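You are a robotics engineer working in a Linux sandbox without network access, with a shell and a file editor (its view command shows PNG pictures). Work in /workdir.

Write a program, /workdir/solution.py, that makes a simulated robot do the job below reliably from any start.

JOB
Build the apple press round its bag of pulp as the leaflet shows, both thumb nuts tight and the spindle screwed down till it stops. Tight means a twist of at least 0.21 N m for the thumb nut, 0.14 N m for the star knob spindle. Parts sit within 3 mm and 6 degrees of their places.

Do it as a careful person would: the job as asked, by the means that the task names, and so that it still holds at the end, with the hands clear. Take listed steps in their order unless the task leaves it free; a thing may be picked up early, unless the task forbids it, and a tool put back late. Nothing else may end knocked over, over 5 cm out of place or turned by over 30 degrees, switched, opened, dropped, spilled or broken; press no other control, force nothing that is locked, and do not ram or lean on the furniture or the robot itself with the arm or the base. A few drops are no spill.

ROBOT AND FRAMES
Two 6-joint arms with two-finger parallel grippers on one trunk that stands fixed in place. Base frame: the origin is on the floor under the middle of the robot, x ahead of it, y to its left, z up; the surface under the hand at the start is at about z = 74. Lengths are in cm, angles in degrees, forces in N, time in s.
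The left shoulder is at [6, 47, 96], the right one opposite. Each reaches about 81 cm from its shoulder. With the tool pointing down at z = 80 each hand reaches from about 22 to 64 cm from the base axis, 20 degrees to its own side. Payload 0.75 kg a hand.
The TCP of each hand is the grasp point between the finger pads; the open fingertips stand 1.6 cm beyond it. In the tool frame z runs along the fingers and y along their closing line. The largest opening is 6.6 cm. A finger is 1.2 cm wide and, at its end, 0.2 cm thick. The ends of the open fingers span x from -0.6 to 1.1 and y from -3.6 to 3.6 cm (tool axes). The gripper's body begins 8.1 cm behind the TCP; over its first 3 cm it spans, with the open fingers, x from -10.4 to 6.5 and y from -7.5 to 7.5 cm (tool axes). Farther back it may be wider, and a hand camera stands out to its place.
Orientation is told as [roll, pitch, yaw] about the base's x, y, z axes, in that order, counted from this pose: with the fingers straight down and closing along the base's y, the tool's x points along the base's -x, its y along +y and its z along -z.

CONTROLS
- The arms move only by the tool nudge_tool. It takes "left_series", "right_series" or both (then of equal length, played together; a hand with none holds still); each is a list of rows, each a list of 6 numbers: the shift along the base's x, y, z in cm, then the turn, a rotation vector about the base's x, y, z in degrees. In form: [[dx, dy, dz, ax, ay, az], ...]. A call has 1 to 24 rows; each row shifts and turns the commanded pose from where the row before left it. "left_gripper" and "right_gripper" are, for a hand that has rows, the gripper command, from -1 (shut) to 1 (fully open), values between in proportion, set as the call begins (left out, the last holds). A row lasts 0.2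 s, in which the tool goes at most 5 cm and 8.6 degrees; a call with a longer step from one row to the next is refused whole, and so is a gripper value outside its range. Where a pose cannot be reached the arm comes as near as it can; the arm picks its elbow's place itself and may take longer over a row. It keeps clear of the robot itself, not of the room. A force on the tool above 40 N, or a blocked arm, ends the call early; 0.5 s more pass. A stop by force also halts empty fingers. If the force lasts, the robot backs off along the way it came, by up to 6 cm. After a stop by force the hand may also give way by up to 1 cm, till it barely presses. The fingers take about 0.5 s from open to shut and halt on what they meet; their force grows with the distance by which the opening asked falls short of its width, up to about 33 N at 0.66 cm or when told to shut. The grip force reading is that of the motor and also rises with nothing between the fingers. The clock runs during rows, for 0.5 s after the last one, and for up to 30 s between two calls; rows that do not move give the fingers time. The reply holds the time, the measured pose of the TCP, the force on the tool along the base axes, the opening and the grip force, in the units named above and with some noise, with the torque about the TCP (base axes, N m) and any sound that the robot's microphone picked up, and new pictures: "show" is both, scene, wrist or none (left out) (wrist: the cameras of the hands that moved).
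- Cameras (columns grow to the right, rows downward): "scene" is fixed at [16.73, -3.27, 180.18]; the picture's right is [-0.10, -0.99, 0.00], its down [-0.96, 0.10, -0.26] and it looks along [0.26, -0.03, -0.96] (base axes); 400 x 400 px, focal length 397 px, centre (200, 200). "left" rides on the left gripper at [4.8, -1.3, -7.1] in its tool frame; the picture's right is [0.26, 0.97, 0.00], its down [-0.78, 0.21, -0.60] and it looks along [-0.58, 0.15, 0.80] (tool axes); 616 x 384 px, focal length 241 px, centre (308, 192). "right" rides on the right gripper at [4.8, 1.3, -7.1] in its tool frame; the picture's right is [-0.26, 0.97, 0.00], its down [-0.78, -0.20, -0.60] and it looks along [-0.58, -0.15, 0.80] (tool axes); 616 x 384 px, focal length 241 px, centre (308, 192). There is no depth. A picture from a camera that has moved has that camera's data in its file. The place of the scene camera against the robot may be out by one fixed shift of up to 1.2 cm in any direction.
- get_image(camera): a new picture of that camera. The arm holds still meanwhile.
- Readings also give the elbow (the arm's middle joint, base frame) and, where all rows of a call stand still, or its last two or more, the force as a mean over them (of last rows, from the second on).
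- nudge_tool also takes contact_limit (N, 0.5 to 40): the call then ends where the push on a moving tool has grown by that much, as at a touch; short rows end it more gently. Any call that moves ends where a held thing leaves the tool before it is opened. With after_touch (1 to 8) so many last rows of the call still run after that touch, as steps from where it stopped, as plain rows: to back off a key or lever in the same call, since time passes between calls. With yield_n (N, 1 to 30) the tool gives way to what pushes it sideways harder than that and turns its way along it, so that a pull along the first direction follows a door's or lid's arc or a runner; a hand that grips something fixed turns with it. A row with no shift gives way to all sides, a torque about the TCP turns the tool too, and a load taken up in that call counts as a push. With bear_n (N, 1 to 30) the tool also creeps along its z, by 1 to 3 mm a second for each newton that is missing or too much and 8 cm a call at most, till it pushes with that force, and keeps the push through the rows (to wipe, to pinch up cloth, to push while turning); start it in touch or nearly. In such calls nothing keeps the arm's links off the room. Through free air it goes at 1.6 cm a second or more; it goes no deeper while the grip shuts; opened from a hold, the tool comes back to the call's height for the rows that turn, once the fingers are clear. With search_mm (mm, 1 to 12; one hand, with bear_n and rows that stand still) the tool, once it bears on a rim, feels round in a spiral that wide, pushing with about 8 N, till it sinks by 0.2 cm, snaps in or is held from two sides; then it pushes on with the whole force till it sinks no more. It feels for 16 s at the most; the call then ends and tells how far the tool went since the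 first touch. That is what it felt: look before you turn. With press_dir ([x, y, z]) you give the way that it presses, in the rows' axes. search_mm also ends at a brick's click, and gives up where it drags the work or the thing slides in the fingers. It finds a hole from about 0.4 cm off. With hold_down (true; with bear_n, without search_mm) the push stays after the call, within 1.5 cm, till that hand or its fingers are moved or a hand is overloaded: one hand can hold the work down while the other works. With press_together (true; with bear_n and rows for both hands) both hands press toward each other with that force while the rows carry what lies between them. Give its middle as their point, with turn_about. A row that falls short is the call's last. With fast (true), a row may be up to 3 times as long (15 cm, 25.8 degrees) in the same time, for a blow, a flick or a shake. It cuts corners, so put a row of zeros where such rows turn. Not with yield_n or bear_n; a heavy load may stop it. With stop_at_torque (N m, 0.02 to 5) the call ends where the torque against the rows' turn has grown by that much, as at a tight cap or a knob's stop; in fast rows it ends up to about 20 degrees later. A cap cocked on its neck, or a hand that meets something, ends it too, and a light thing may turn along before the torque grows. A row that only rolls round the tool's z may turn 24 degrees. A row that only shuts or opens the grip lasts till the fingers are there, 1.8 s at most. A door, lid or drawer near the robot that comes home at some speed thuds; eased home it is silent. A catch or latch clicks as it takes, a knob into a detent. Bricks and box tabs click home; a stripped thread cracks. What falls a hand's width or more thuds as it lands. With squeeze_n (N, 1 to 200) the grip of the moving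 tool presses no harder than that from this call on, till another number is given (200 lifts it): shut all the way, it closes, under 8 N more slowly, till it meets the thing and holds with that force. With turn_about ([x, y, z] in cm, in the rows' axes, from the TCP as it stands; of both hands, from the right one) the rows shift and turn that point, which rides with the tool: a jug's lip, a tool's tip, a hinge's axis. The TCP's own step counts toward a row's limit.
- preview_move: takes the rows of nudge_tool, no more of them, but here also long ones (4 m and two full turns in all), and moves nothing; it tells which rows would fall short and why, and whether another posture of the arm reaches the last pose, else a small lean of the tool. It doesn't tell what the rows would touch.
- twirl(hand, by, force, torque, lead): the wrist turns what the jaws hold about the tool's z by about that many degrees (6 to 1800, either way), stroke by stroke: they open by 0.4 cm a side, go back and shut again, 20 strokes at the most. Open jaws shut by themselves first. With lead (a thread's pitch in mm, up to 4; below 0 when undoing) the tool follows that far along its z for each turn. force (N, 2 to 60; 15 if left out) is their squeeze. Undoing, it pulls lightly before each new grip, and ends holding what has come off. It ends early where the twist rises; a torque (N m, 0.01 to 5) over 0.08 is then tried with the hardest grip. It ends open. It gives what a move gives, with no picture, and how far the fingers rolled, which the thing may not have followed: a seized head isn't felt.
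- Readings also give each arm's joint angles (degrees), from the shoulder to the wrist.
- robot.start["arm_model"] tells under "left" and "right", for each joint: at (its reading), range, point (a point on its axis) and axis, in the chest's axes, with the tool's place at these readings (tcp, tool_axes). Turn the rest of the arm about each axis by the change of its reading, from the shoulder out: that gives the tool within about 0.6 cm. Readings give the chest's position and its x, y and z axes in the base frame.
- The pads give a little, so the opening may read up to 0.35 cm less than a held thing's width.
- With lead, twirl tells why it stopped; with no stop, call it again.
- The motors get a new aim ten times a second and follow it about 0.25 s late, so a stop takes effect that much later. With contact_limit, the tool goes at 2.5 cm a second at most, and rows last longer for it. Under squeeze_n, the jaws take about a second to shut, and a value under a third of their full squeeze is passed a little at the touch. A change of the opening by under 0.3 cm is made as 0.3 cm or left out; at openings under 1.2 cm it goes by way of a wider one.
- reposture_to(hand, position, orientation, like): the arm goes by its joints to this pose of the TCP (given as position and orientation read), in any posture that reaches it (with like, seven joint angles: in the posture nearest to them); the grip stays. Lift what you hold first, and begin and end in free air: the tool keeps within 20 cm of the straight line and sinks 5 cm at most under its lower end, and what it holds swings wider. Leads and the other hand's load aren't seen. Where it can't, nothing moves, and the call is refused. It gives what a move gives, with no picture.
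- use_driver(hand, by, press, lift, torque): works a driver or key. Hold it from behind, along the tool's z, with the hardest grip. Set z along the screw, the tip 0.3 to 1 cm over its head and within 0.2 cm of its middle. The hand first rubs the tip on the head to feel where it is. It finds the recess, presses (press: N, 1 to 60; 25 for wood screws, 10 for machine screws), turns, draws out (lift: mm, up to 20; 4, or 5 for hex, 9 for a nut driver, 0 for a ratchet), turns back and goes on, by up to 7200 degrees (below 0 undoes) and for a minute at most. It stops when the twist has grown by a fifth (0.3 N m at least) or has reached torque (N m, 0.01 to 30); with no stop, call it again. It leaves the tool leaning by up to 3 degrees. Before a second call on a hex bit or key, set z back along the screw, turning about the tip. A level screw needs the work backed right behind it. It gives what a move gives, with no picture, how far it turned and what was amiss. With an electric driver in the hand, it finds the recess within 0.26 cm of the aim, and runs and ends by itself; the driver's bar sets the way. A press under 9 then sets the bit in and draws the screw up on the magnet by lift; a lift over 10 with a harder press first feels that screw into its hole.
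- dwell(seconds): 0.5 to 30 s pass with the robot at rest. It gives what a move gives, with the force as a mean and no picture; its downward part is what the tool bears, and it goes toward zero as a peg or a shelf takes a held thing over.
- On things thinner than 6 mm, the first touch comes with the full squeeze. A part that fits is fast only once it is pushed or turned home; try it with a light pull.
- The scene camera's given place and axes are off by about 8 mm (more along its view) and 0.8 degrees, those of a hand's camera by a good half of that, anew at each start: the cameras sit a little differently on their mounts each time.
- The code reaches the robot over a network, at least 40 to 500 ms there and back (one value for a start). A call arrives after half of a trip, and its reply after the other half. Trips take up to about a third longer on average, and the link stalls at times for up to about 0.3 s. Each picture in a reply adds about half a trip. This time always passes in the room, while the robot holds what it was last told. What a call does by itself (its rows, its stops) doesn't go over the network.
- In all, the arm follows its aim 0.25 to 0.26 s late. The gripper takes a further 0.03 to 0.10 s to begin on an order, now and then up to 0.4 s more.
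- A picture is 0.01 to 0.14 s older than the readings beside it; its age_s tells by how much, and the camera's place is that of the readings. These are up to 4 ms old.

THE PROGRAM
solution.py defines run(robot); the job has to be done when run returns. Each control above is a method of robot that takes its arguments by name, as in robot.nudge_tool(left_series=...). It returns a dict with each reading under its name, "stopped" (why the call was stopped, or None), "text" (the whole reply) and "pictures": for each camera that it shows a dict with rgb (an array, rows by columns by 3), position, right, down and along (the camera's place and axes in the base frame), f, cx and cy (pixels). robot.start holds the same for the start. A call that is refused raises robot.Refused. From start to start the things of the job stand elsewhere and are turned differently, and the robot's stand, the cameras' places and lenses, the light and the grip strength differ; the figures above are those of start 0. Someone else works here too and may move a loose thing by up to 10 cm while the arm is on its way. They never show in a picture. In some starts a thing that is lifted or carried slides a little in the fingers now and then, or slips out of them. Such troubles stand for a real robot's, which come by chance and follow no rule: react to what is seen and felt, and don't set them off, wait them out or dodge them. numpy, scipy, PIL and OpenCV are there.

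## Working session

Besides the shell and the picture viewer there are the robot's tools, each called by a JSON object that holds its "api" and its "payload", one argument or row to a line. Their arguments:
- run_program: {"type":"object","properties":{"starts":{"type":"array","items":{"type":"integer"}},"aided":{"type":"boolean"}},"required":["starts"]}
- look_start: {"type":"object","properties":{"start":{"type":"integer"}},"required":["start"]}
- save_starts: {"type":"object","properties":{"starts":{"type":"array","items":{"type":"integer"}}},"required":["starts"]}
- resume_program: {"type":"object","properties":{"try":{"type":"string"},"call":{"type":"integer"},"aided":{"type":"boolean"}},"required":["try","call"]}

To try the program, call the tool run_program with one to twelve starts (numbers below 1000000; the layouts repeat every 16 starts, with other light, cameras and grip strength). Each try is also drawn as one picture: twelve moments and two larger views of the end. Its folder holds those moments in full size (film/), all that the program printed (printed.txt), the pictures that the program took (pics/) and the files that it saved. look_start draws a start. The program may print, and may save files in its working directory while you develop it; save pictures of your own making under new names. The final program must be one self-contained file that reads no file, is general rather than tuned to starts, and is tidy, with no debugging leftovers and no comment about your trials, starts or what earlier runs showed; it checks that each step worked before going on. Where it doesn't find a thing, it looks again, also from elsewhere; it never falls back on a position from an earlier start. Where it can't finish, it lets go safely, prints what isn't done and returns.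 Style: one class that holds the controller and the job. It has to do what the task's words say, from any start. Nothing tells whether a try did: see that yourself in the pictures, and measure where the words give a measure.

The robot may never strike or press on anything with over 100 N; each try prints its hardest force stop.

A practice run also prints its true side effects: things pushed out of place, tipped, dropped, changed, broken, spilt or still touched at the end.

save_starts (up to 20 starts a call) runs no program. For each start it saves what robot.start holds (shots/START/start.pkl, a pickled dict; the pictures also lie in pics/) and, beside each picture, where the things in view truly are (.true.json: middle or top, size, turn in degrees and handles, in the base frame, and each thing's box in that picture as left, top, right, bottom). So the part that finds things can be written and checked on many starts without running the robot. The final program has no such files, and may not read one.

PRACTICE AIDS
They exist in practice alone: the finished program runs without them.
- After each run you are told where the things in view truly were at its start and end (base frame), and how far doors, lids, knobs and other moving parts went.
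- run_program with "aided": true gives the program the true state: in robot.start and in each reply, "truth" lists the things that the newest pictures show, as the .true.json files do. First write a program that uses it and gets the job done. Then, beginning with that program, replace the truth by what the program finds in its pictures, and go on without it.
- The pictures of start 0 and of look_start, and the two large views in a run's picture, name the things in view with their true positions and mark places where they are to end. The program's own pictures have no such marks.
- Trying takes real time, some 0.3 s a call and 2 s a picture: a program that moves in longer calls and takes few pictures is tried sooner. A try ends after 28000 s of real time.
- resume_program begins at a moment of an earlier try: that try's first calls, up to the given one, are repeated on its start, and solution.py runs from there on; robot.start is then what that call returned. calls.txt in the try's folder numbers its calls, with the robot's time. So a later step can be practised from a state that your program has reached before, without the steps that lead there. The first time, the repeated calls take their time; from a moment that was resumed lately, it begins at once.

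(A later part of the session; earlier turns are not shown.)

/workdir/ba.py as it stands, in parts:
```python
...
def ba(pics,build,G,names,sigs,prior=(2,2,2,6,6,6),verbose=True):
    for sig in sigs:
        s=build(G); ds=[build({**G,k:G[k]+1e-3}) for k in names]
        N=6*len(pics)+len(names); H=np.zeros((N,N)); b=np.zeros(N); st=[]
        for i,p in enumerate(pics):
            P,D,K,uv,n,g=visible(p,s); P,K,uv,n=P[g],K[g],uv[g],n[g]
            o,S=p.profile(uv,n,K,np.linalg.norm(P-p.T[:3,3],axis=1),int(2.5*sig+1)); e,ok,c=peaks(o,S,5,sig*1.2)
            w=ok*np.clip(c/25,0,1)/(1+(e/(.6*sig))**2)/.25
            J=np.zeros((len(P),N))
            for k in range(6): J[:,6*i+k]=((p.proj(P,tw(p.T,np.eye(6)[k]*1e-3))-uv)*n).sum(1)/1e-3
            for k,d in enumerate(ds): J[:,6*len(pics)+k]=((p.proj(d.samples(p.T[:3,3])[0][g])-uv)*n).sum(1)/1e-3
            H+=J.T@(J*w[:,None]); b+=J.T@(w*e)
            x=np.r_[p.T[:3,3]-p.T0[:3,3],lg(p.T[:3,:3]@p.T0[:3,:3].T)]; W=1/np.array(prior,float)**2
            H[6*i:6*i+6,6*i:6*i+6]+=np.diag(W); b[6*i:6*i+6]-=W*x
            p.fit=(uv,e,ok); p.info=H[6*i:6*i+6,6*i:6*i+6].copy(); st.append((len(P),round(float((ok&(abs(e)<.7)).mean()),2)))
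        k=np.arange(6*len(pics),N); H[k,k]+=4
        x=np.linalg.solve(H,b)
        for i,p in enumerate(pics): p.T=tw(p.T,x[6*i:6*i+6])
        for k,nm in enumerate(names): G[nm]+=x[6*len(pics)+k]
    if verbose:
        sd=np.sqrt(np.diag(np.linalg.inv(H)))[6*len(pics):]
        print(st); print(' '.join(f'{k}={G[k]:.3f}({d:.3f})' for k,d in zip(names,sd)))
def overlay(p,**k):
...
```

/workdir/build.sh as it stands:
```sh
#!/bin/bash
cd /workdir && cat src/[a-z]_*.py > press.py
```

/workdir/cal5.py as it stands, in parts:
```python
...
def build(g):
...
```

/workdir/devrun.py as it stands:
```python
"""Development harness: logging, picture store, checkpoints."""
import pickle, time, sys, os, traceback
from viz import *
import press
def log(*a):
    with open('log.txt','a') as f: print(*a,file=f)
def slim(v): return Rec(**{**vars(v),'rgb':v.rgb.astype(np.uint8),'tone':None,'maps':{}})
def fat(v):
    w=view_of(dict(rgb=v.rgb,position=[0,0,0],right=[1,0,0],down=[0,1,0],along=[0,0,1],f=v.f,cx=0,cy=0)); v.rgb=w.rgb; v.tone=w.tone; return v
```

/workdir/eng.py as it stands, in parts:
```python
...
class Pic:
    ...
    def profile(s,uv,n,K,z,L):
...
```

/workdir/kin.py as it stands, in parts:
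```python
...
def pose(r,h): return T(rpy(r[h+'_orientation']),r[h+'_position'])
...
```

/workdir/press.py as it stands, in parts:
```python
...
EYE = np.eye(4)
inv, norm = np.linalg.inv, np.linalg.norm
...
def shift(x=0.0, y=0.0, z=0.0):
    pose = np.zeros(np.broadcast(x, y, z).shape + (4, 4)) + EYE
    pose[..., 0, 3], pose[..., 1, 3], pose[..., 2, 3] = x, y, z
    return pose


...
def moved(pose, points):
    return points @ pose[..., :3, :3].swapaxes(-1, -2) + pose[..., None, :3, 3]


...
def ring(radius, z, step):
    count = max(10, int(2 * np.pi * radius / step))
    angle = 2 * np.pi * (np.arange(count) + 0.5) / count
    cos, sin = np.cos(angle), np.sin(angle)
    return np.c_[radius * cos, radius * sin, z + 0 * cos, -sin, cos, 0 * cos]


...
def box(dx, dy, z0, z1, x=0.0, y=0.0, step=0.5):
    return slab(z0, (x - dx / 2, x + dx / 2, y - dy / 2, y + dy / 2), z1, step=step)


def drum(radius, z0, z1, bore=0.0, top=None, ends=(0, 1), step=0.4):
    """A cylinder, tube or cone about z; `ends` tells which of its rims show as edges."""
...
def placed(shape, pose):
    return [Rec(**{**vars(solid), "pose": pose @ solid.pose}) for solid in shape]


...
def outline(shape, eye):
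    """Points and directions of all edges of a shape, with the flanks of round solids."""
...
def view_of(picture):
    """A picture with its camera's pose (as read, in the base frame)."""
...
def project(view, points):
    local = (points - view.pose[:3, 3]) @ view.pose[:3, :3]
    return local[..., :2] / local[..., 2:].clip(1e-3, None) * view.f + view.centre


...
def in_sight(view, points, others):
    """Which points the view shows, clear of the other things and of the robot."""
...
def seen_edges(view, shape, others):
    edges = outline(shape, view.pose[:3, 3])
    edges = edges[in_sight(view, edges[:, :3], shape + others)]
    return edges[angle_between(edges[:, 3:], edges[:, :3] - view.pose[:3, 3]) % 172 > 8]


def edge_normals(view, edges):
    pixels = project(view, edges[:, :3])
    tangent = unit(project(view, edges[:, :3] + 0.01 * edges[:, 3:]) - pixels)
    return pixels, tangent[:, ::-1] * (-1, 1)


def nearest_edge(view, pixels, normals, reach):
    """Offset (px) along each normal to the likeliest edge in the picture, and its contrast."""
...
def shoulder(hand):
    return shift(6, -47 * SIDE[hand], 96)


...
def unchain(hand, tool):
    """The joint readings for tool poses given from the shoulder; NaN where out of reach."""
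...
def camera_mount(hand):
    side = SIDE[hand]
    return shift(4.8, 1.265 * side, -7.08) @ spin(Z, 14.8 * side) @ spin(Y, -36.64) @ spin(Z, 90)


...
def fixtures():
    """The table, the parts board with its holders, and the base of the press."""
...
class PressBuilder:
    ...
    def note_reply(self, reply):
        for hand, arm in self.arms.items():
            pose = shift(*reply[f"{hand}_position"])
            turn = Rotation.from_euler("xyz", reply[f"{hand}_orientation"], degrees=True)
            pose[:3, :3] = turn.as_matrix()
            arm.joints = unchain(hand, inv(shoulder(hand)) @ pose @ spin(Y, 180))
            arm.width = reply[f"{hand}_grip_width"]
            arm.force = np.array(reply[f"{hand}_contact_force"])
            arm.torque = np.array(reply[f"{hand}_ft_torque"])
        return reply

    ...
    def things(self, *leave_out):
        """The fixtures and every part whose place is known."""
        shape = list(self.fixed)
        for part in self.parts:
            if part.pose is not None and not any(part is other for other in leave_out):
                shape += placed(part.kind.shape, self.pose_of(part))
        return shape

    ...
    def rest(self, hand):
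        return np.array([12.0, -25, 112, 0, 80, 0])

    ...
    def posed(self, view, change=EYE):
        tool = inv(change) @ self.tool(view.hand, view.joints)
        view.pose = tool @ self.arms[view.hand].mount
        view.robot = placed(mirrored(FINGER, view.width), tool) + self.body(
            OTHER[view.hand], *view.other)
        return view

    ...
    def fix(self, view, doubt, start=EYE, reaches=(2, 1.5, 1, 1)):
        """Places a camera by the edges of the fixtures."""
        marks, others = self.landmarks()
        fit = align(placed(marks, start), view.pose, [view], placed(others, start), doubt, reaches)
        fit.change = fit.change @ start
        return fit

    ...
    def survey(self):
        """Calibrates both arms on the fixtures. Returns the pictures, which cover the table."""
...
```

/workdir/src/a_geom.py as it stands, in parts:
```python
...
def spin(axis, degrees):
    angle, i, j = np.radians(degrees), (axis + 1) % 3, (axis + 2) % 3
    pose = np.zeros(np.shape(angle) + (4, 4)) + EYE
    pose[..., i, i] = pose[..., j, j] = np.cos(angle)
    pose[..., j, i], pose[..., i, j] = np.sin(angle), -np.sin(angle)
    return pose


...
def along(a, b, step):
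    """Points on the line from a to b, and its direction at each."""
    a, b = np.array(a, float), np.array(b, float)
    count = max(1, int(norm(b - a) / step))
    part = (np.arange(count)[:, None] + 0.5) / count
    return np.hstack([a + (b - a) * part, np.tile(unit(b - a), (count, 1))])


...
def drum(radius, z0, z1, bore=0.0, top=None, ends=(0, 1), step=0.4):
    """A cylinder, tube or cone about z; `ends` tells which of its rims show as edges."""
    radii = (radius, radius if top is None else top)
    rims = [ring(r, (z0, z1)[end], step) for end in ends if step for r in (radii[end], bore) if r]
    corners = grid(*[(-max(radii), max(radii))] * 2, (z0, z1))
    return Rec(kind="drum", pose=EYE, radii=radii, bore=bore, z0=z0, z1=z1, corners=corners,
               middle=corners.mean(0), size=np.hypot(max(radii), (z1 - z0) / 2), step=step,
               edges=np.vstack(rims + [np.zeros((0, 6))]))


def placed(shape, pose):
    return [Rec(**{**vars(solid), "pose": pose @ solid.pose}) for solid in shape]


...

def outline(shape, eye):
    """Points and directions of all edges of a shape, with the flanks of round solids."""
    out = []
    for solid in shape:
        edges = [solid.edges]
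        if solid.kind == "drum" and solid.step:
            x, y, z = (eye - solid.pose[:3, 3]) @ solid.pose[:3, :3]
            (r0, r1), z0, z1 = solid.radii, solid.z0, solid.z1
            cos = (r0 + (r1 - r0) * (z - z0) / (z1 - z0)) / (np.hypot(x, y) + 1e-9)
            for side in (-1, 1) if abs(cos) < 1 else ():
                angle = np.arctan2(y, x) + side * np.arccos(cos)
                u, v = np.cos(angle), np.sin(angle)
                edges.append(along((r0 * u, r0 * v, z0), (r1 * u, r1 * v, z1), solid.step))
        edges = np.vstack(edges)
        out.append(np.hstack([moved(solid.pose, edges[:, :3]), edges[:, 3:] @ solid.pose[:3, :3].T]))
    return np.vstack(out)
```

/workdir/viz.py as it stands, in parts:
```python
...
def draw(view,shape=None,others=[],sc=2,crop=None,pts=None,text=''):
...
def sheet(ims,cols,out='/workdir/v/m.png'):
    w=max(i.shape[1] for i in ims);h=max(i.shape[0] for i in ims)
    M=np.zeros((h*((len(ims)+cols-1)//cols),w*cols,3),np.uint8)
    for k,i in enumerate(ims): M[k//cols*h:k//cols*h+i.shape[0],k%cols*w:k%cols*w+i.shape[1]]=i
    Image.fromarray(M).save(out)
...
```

View /workdir/v/m.png

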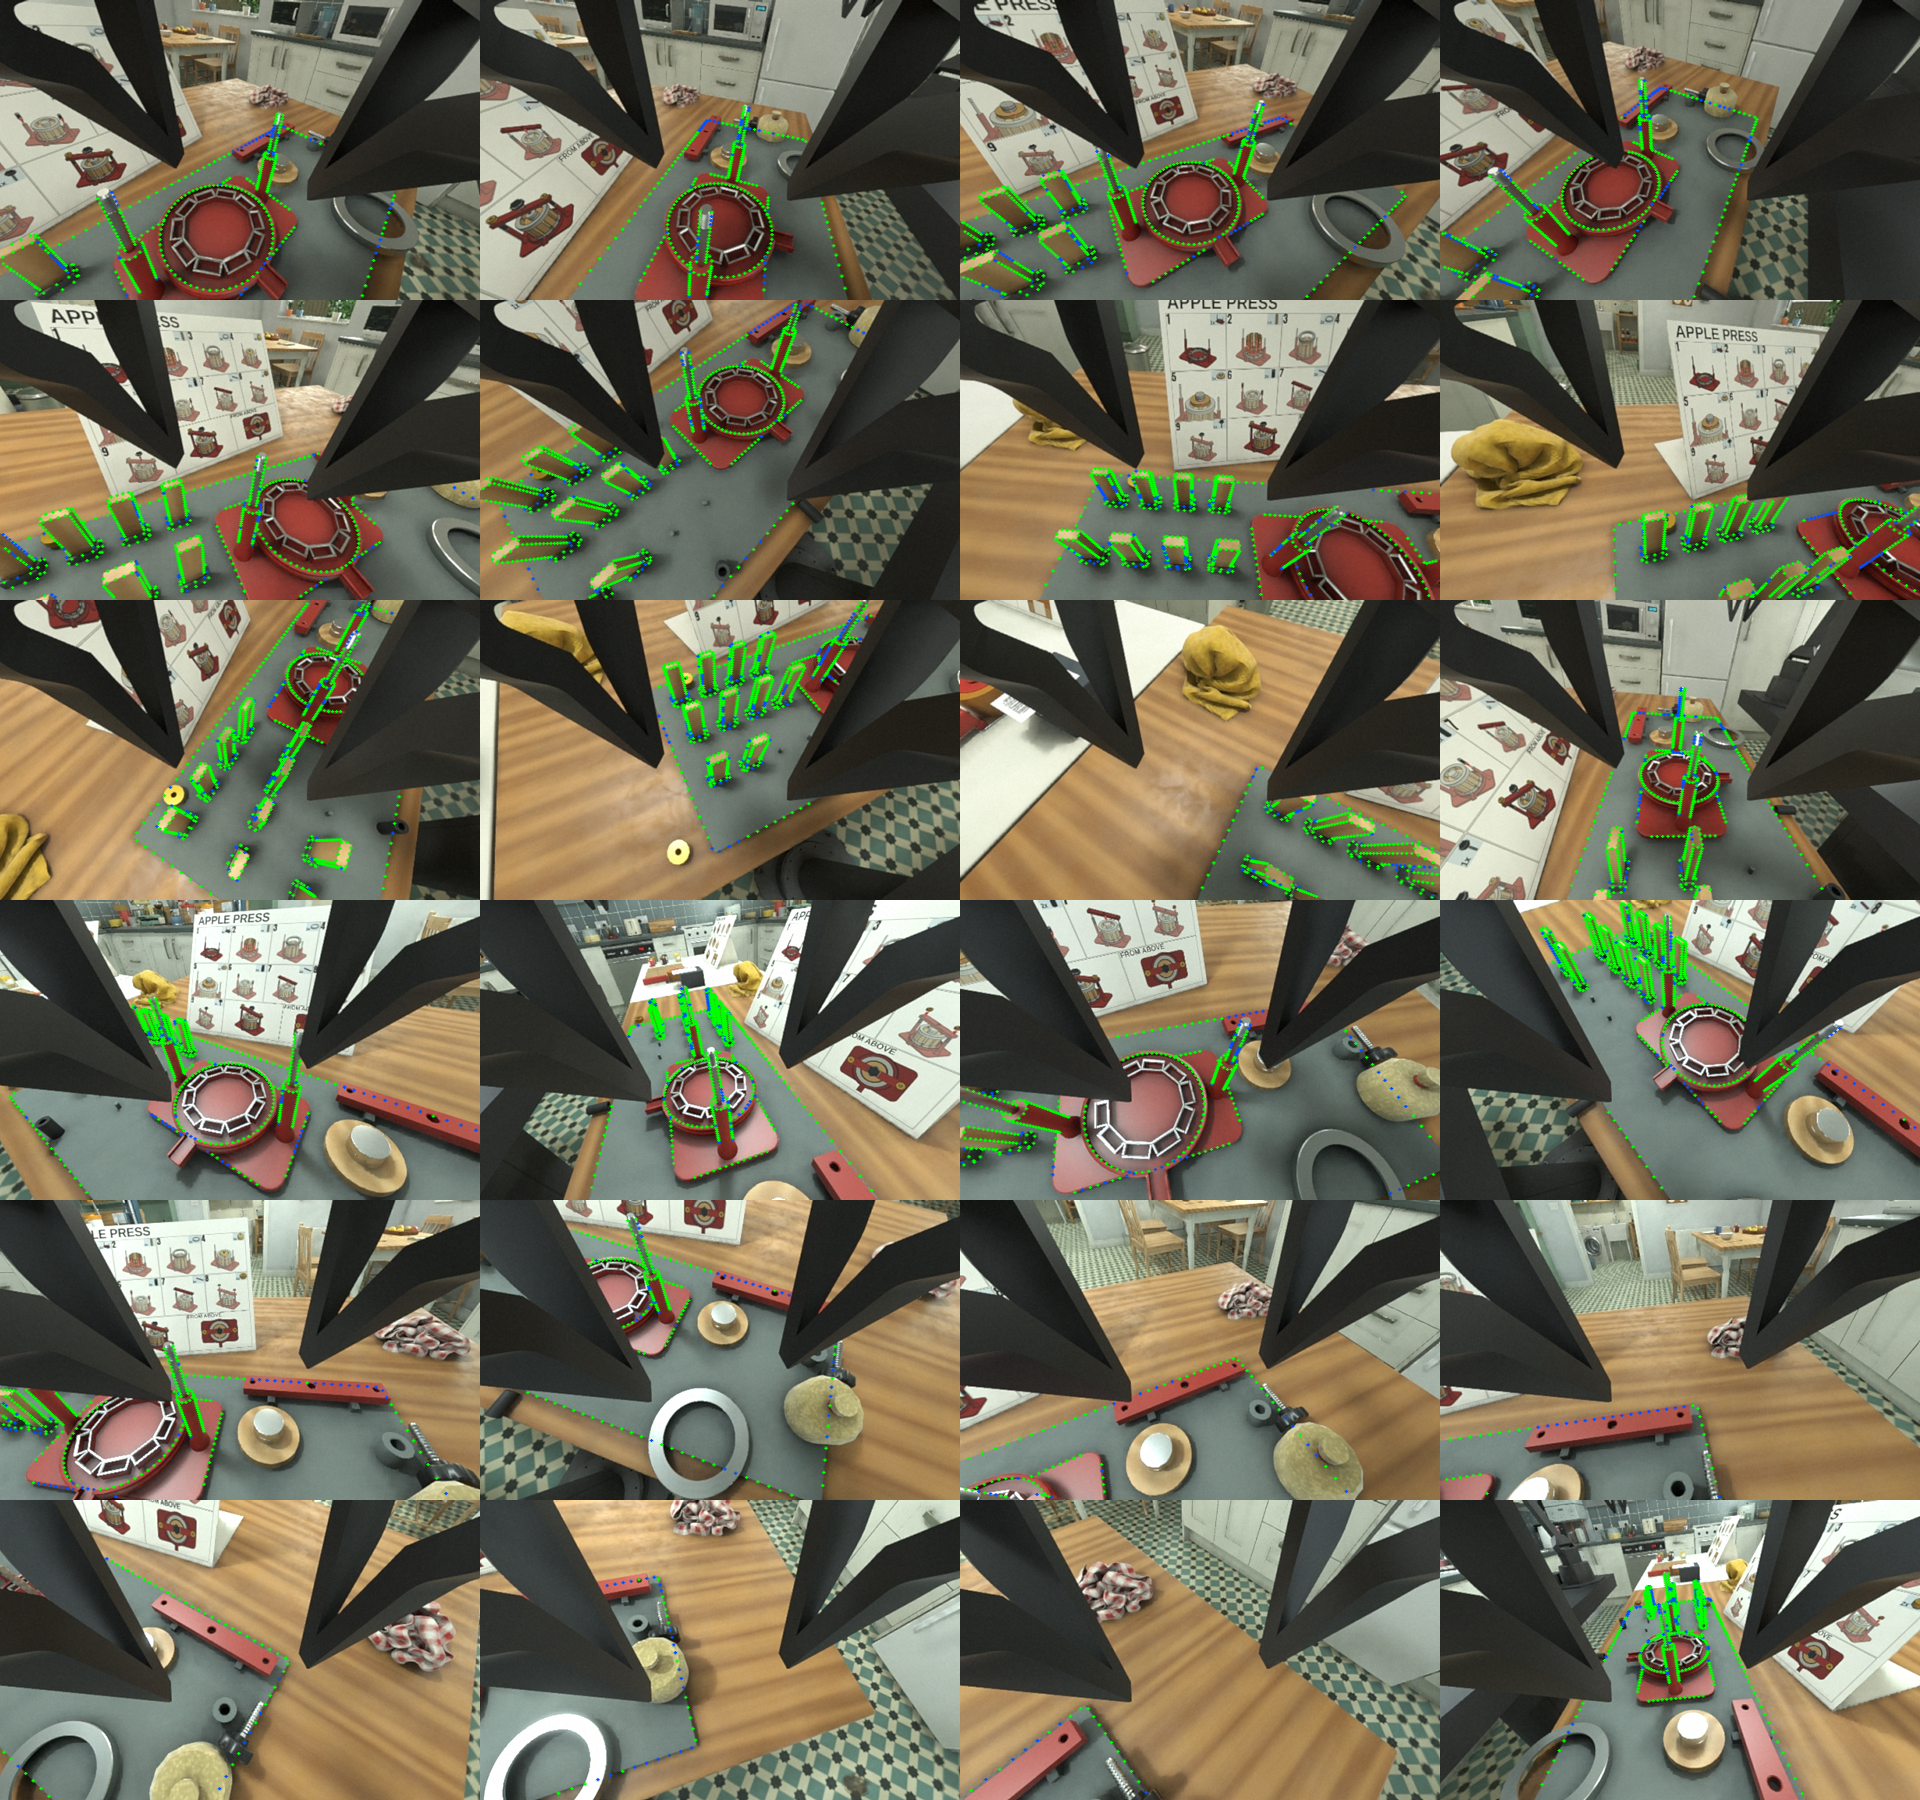

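```bash
cd /workdir && cat > shapefit.py <<'E'
from devrun import *
def load(d):
    D=pickle.load(open(d+'/survey.pkl','rb')); b=PressBuilder.__new__(PressBuilder); vars(b).update(D['state']); b.fixed=fixtures()
    return b,[fat(v) for v in D['views']],D
def old_views(b,files):
    out=[]
    for f in files:
        for c in pickle.load(open(f,'rb'))['shots']:
            if c['cam']=='scene' or c['state'][c['cam']+'_grip_width']<6: continue
            v=view_of(c); h=c['cam']; v.hand=h; v.width=6.6; v.joints=unchain(h,inv(shoulder(h))@v.pose@inv(camera_mount(h))); v.other=(b.rest(h),6.6); b.posed(v)
            fit=b.fix(v,[.08]*3+[.12]*3)
            if fit.count>60 and fit.share>.5: b.posed(v,fit.change)
            out.append(v)
    return out
def pfit(build,G,views,others,fixed=(),reaches=(4,3,3,2,2,1.5,1,1,1),show=True):
    names=[k for k in G if k not in fixed]
    for reach in reaches:
        S=build(Rec(**G)); dS=[build(Rec(**{**G,k:G[k]+1e-4})) for k in names]; H=np.eye(len(names))*np.array([.05 if k[0]=='a' else 8 for k in names]); g=np.zeros(len(names)); sh=[]
        for v in views:
            eye=v.pose[:3,3]; E=outline(S,eye); m=in_sight(v,E[:,:3],S+others)
            if m.sum()<3: continue
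            uv,n=edge_normals(v,E[m]); o,c=nearest_edge(v,uv,n,reach); w=np.clip(c/15,0,1)/(1+(o/(.6*reach))**2); J=[]
            for d in dS:
                E2=outline(d,eye); J.append(((project(v,E2[m,:3])-uv)*n).sum(1)/1e-4 if len(E2)==len(E) else 0*o)
            J=np.array(J).T; H+=J.T@(J*w[:,None]); g+=J.T@(w*o); sh.append((c>0)&(abs(o)<.9))
        x=np.linalg.solve(H,g)
        for k,d in zip(names,x): G[k]+=d
    if show: print(round(np.concatenate(sh).mean(),2),' '.join(f'{k}={G[k]:.3f}' for k in G))
    return build(Rec(**G))
def best_views(V,S,others,n):
    c=np.mean([moved(s.pose,s.corners).mean(0) for s in S if s.kind!='wires'],0)
    sc=[len(seen_edges(v,S,others))/norm(v.pose[:3,3]-c) for v in V]; return [V[k] for k in np.argsort(sc)[::-1][:n]],c
E
cat > t1.py <<'E'
from shapefit import *
b,V,D=load('runs/012_start0'); V+=old_views(b,['runs/004_start0/log.pkl','runs/007_start0/log.pkl']); print(len(V))
pickle.dump([slim(v) for v in V],open('v0.pkl','wb'))
E
python t1.py; cat > t2.py <<'E'
from shapefit import *
b,_,D=load('runs/012_start0'); V=[fat(v) for v in pickle.load(open('v0.pkl','rb'))]; O=b.things(); ims=[]
def do(build,G,fixed=(),n=14,r=7,**k):
    S=build(Rec(**G)); W,c=best_views(V,S,O,n); S=pfit(build,G,W,O,fixed,**k); W,c=best_views(V,S,O,n)
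    for v in W[:3]: ims.append(draw(v,S,O,sc=150/(r*241/norm(v.pose[:3,3]-c)),crop=(c,155)))
    O.extend(S)
do(lambda g:placed([drum(g.r,0,g.h,bore=g.b)],shift(g.x,g.y,.85)),dict(x=-15.5,y=-21.8,r=6.4,b=4.5,h=1.8))
do(lambda g:placed([drum(g.r,0,g.h),drum(g.rb,g.h,g.hb,ends=[1])],shift(g.x,g.y,.85)),dict(x=2.5,y=-19,r=4.15,h=1.3,rb=1.75,hb=3.8),r=5)
do(lambda g:placed([box(g.w,g.l,0,g.h)]+[s for y,r in((-g.d,g.r),(0,g.rc),(g.d,g.r)) for s in placed([Rec(kind='wires',pose=EYE,edges=ring(r,g.h,.25))],shift(y=y))],shift(g.x,g.y,g.z)),dict(x=10.5,y=-26,z=2.1,w=3.2,l=22.6,h=1.6,d=9.8,r=.5,rc=.6),r=9)
do(lambda g:placed([drum(g.r0,0,g.h0,top=g.r,ends=[]),drum(g.r,g.h0,g.h1,top=g.r1,ends=[]),drum(g.r1,g.h1,g.h2,top=g.r2,ends=[]),drum(g.k0,g.h2+.6,g.h3,top=g.k1,ends=[1])],shift(g.x,g.y,.85)),dict(x=-7,y=-36.1,r0=3.8,h0=.8,r=4.2,h1=4.6,r1=4.1,h2=5.8,r2=2.5,k0=1.1,k1=1.3,h3=8),r=6)
do(lambda g:placed([drum(g.r,0,g.h,bore=g.b,ends=[1])],shift(g.x,g.y,.85)),dict(x=2.5,y=-34,r=1.5,h=3,b=.65),r=3.5,reaches=(8,6,4,3,2,1,1))
do(lambda g:placed([drum(g.r,0,g.h,bore=g.b,step=.3)],shift(g.x,g.y,.85)),dict(x=-16.5,y=20.4,r=.85,h=3.6,b=.45),r=3)
do(lambda g:placed([drum(g.r,0,g.h,bore=g.b,step=.3)],shift(g.x,g.y,0))+placed([drum(g.r,0,g.h,bore=g.b,step=.3)],shift(g.x2,g.y2,.85)),dict(x=-15.6,y=43.2,r=1.5,h=1.6,b=.4,x2=12.1,y2=31.5),r=3,n=30)
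do(lambda g:placed([drum(g.r,0,g.h,step=.3,ends=[1])],shift(g.x,g.y,.85)),dict(x=-8.5,y=22.4,r=.3,h=1),r=2)
sheet(ims,6)
E
python t2.py
```

```text
127
0.76 x=-15.532 y=-21.839 r=6.488 b=4.649 h=1.731
0.87 x=2.540 y=-19.053 r=4.327 h=1.417 rb=2.002 hb=3.807
0.97 x=10.515 y=-26.049 z=2.166 w=3.164 l=22.582 h=1.544 d=9.813 r=0.374 rc=0.598
0.88 x=-7.006 y=-36.168 r0=3.543 h0=0.689 r=4.243 h1=5.211 r1=4.187 h2=5.245 r2=3.040 k0=0.901 k1=1.287 h3=8.085
0.25 x=2.124 y=-34.122 r=1.198 h=3.074 b=0.780
0.9 x=-16.503 y=20.408 r=0.858 h=3.583 b=0.383
0.68 x=-15.654 y=43.215 r=1.444 h=1.627 b=0.342 x2=12.156 y2=31.504
0.78 x=-8.818 y=22.517 r=0.284 h=1.244
```

View /workdir/v/m.png

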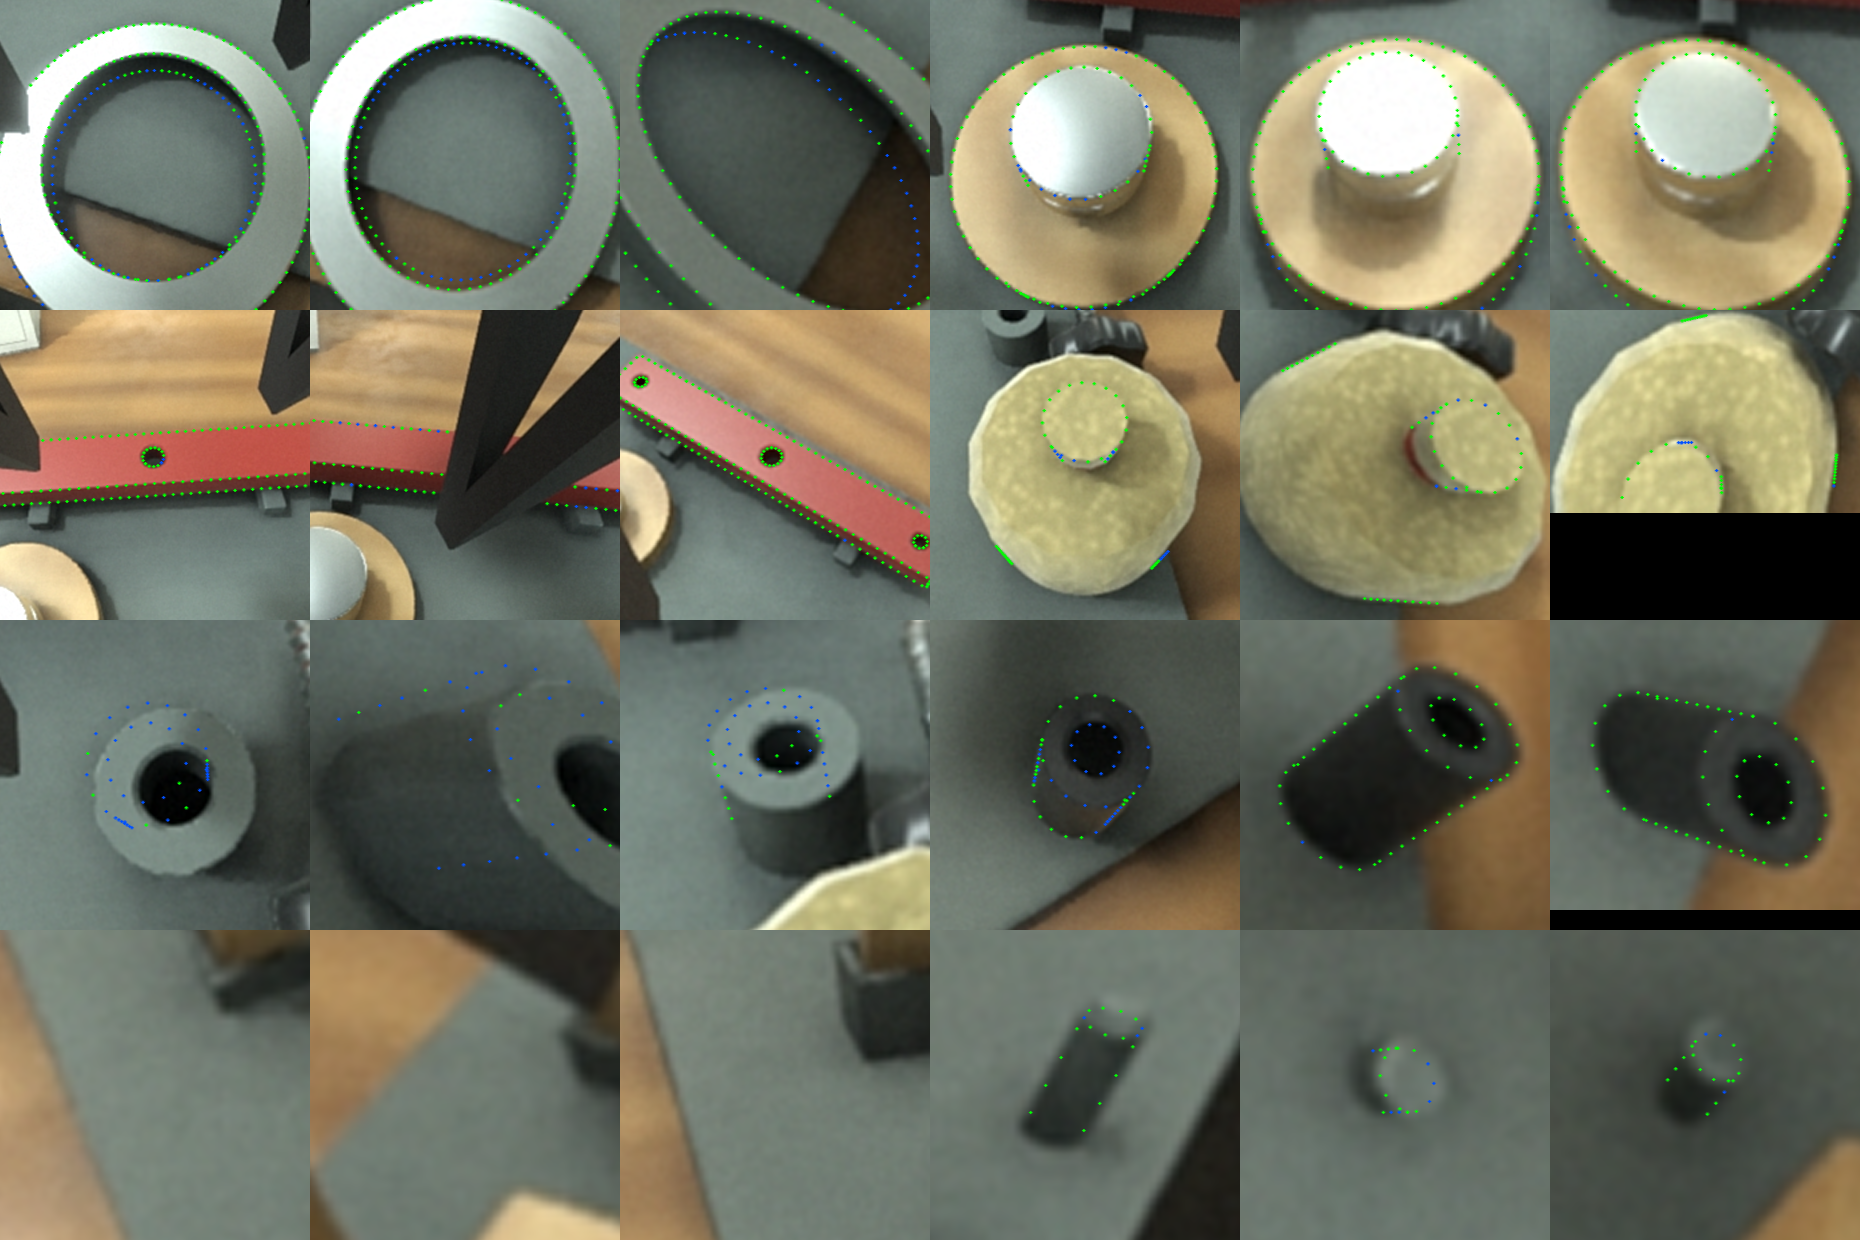

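```bash
cd /workdir && python - <<'E'
import re
p='src/a_geom.py'; s=open(p).read()
s=s.replace('''def placed(shape, pose):''','''def lathe(profile, step=0.5):
    """A smooth body of revolution from (radius, z) pairs; only its contour shows as an edge."""
    shape = [drum(r0, z0, z1, top=r1, ends=(0,), step=step)
             for (r0, z0), (r1, z1) in zip(profile, profile[1:])]
    for solid in shape:
        solid.smooth = True
    return shape


def placed(shape, pose):''')
s=s.replace('''               middle=corners.mean(0), size=np.hypot(max(radii), (z1 - z0) / 2), step=step,
''','''               middle=corners.mean(0), size=np.hypot(max(radii), (z1 - z0) / 2), step=step,
               smooth=False,
''')
old=s[s.index('def outline'):]
new='''def outline(shape, eye):
    """Points and directions of all edges of a shape, with the flanks of round solids."""
    out, faced = [], None
    for solid in shape:
        edges = [solid.edges]
        if solid.kind == "drum" and solid.step:
            x, y, z = (eye - solid.pose[:3, 3]) @ solid.pose[:3, :3]
            (r0, r1), z0, z1 = solid.radii, solid.z0, solid.z1
            level = r0 + (r1 - r0) * (z - z0) / (z1 - z0)
            if solid.smooth:
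                facing = solid.edges[:, :2] @ (x, y) / r0
                below = np.full(len(facing), z < z0) if faced is None else facing > faced
                edges, faced = [solid.edges[below != (facing > level)]], level
            cos = level / (np.hypot(x, y) + 1e-9)
            for side in (-1, 1) if abs(cos) < 1 else ():
                angle = np.arctan2(y, x) + side * np.arccos(cos)
                u, v = np.cos(angle), np.sin(angle)
                edges.append(along((r0 * u, r0 * v, z0), (r1 * u, r1 * v, z1), solid.step))
        edges = np.vstack(edges)
        out.append(np.hstack([moved(solid.pose, edges[:, :3]), edges[:, 3:] @ solid.pose[:3, :3].T]))
    return np.vstack(out)

'''
s=s.replace(old,new); open(p,'w').write(s)
E
./build.sh; cat > t2.py <<'E'
from shapefit import *
b,_,D=load('runs/012_start0'); V=[fat(v) for v in pickle.load(open('v0.pkl','rb'))]; O=b.things(); ims=[]
def do(build,G,fixed=(),n=14,r=7,m=3,**k):
    S=build(Rec(**G)); W,c=best_views(V,S,O,n); S=pfit(build,G,W,O,fixed,**k); W,c=best_views(V,S,O,n)
    for v in W[:m]: ims.append(draw(v,S,O,sc=150/(r*241/norm(v.pose[:3,3]-c)),crop=(c,155)))
    O.extend(S)
do(lambda g:placed(lathe([(g.r0,0),(g.r,g.h0),(g.r1,g.h1),(g.r2,g.h2),(1,g.h4)])+[drum(g.k0,6.2,g.h3,top=g.k1,ends=[1])],shift(g.x,g.y,.85)),dict(x=-7,y=-36.1,r0=3.6,h0=.8,r=4.2,h1=4.4,r1=4.2,h2=5.3,r2=3.3,h4=6,k0=.9,k1=1.3,h3=8),r=6,n=30,m=6)
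do(lambda g:placed([drum(g.r,0,g.h,bore=g.b,ends=[1])],shift(g.x,g.y,.85)),dict(x=2.5,y=-34.5,r=1.6,h=3,b=.65),r=3.5,reaches=(5,4,3,2,1,1))
do(lambda g:placed([drum(g.r,0,g.h,bore=g.b,step=.3)],shift(g.x,g.y,0)),dict(x=-15.6,y=43.2,r=1.5,h=1.6,b=.4),r=3,n=10)
do(lambda g:placed([drum(g.r,0,g.h),drum(g.rh,g.h,g.h2,ends=[1]),drum(g.rs,g.h2,g.h3,ends=[1])],shift(g.x,g.y,g.z)@spin(Z,g.a1)@spin(Y,g.a2)),dict(x=-2.6,y=-38.4,z=3,a1=3,a2=95,r=2.3,h=1.6,rh=1.1,h2=2.8,rs=.5,h3=8.5),r=5.5,n=10,m=6,reaches=(8,8,6,6,4,4,3,3,2,2,1,1))
do(lambda g:placed([box(g.w,g.l,0,1.25,y=g.d),box(g.w,g.l,0,1.25,y=-g.d)],shift(g.x,g.y,.85)),dict(x=10.5,y=-26,w=4.6,l=1.2,d=5.6),r=9,n=10,m=3)
do(lambda g:placed([drum(g.r,0,g.h),drum(g.rb,g.h1,g.h,bore=g.b,ends=[0])],shift(g.x,g.y,.85))[:0]+placed([drum(g.r,g.h1,g.h,bore=g.b),drum(g.r,0,g.h1,bore=6.1,ends=[0])],shift(g.x,g.y,.85)),dict(x=-15.53,y=-21.84,r=6.49,b=4.65,h=1.75,h1=1.2,rb=5),fixed=['rb'],m=3)
sheet(ims,6)
E
python t2.py; python - <<'E'
import json,glob
for t in json.load(open('/workdir/shots/0/pics/000_scene.true.json')) if False else []: pass
import os
f=glob.glob('/workdir/shots/0/**/*scene*.true.json',recursive=True)[0]; d=json.load(open(f)); d=d if isinstance(d,list) else d.get('things',d)
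for t in d[9:]: print({k:v for k,v in t.items() if k!='box'})
E
```

```text
0.76 x=-6.999 y=-36.166 r0=2.513 h0=0.687 r=4.226 h1=4.478 r1=4.210 h2=5.685 r2=4.113 h4=5.533 k0=0.953 k1=1.285 h3=8.081
0.25 x=2.388 y=-34.540 r=1.413 h=3.028 b=0.749
0.7 x=-15.638 y=43.229 r=1.456 h=1.599 b=0.367
0.66 x=-2.720 y=-38.128 z=3.068 a1=-0.873 a2=90.665 r=2.252 h=1.828 rh=1.039 h2=2.731 rs=0.001 h3=7.862
0.23 x=10.804 y=-26.015 w=4.978 l=0.684 d=5.544
0.81 x=-15.528 y=-21.834 r=6.498 b=4.640 h=1.719 h1=1.711 rb=5.000
{'name': 'stave', 'centre': [39.5, 20.2, 79.1], 'size': [2.4, 1.0, 8.5], 'yaw': -90.0, 'tilt': 0, 'foot_top_z': [74.9, 83.4]}
{'name': 'steel hoop', 'centre': [32.5, -29.8, 75.8], 'size': [12.8, 12.8, 1.8], 'yaw': 12.0, 'tilt': 0, 'foot_top_z': [74.9, 76.6]}
{'name': 'apple pulp bag', 'centre': [41.0, -44.1, 78.9], 'size': [8.4, 8.4, 8.0], 'yaw': -95.0, 'tilt': 0, 'foot_top_z': [74.9, 82.9]}
{'name': 'pressing plate', 'centre': [50.5, -27.0, 76.8], 'size': [8.3, 8.3, 3.8], 'yaw': -90.0, 'tilt': 0, 'foot_top_z': [74.9, 78.7]}
{'name': 'cross beam', 'centre': [58.5, -34.0, 76.9], 'size': [22.6, 3.2, 1.6], 'yaw': -90.0, 'tilt': 0, 'foot_top_z': [76.1, 77.7]}
{'name': 'black sleeve', 'centre': [31.5, 12.4, 76.7], 'size': [1.7, 1.7, 3.6], 'yaw': 36.0, 'tilt': 0, 'foot_top_z': [74.9, 78.5]}
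{'name': 'black sleeve', 'centre': [27.7, -2.3, 74.8], 'size': [1.7, 1.7, 3.6], 'yaw': -91.0, 'tilt': 90, 'foot_top_z': [73.7, 76.0]}
```

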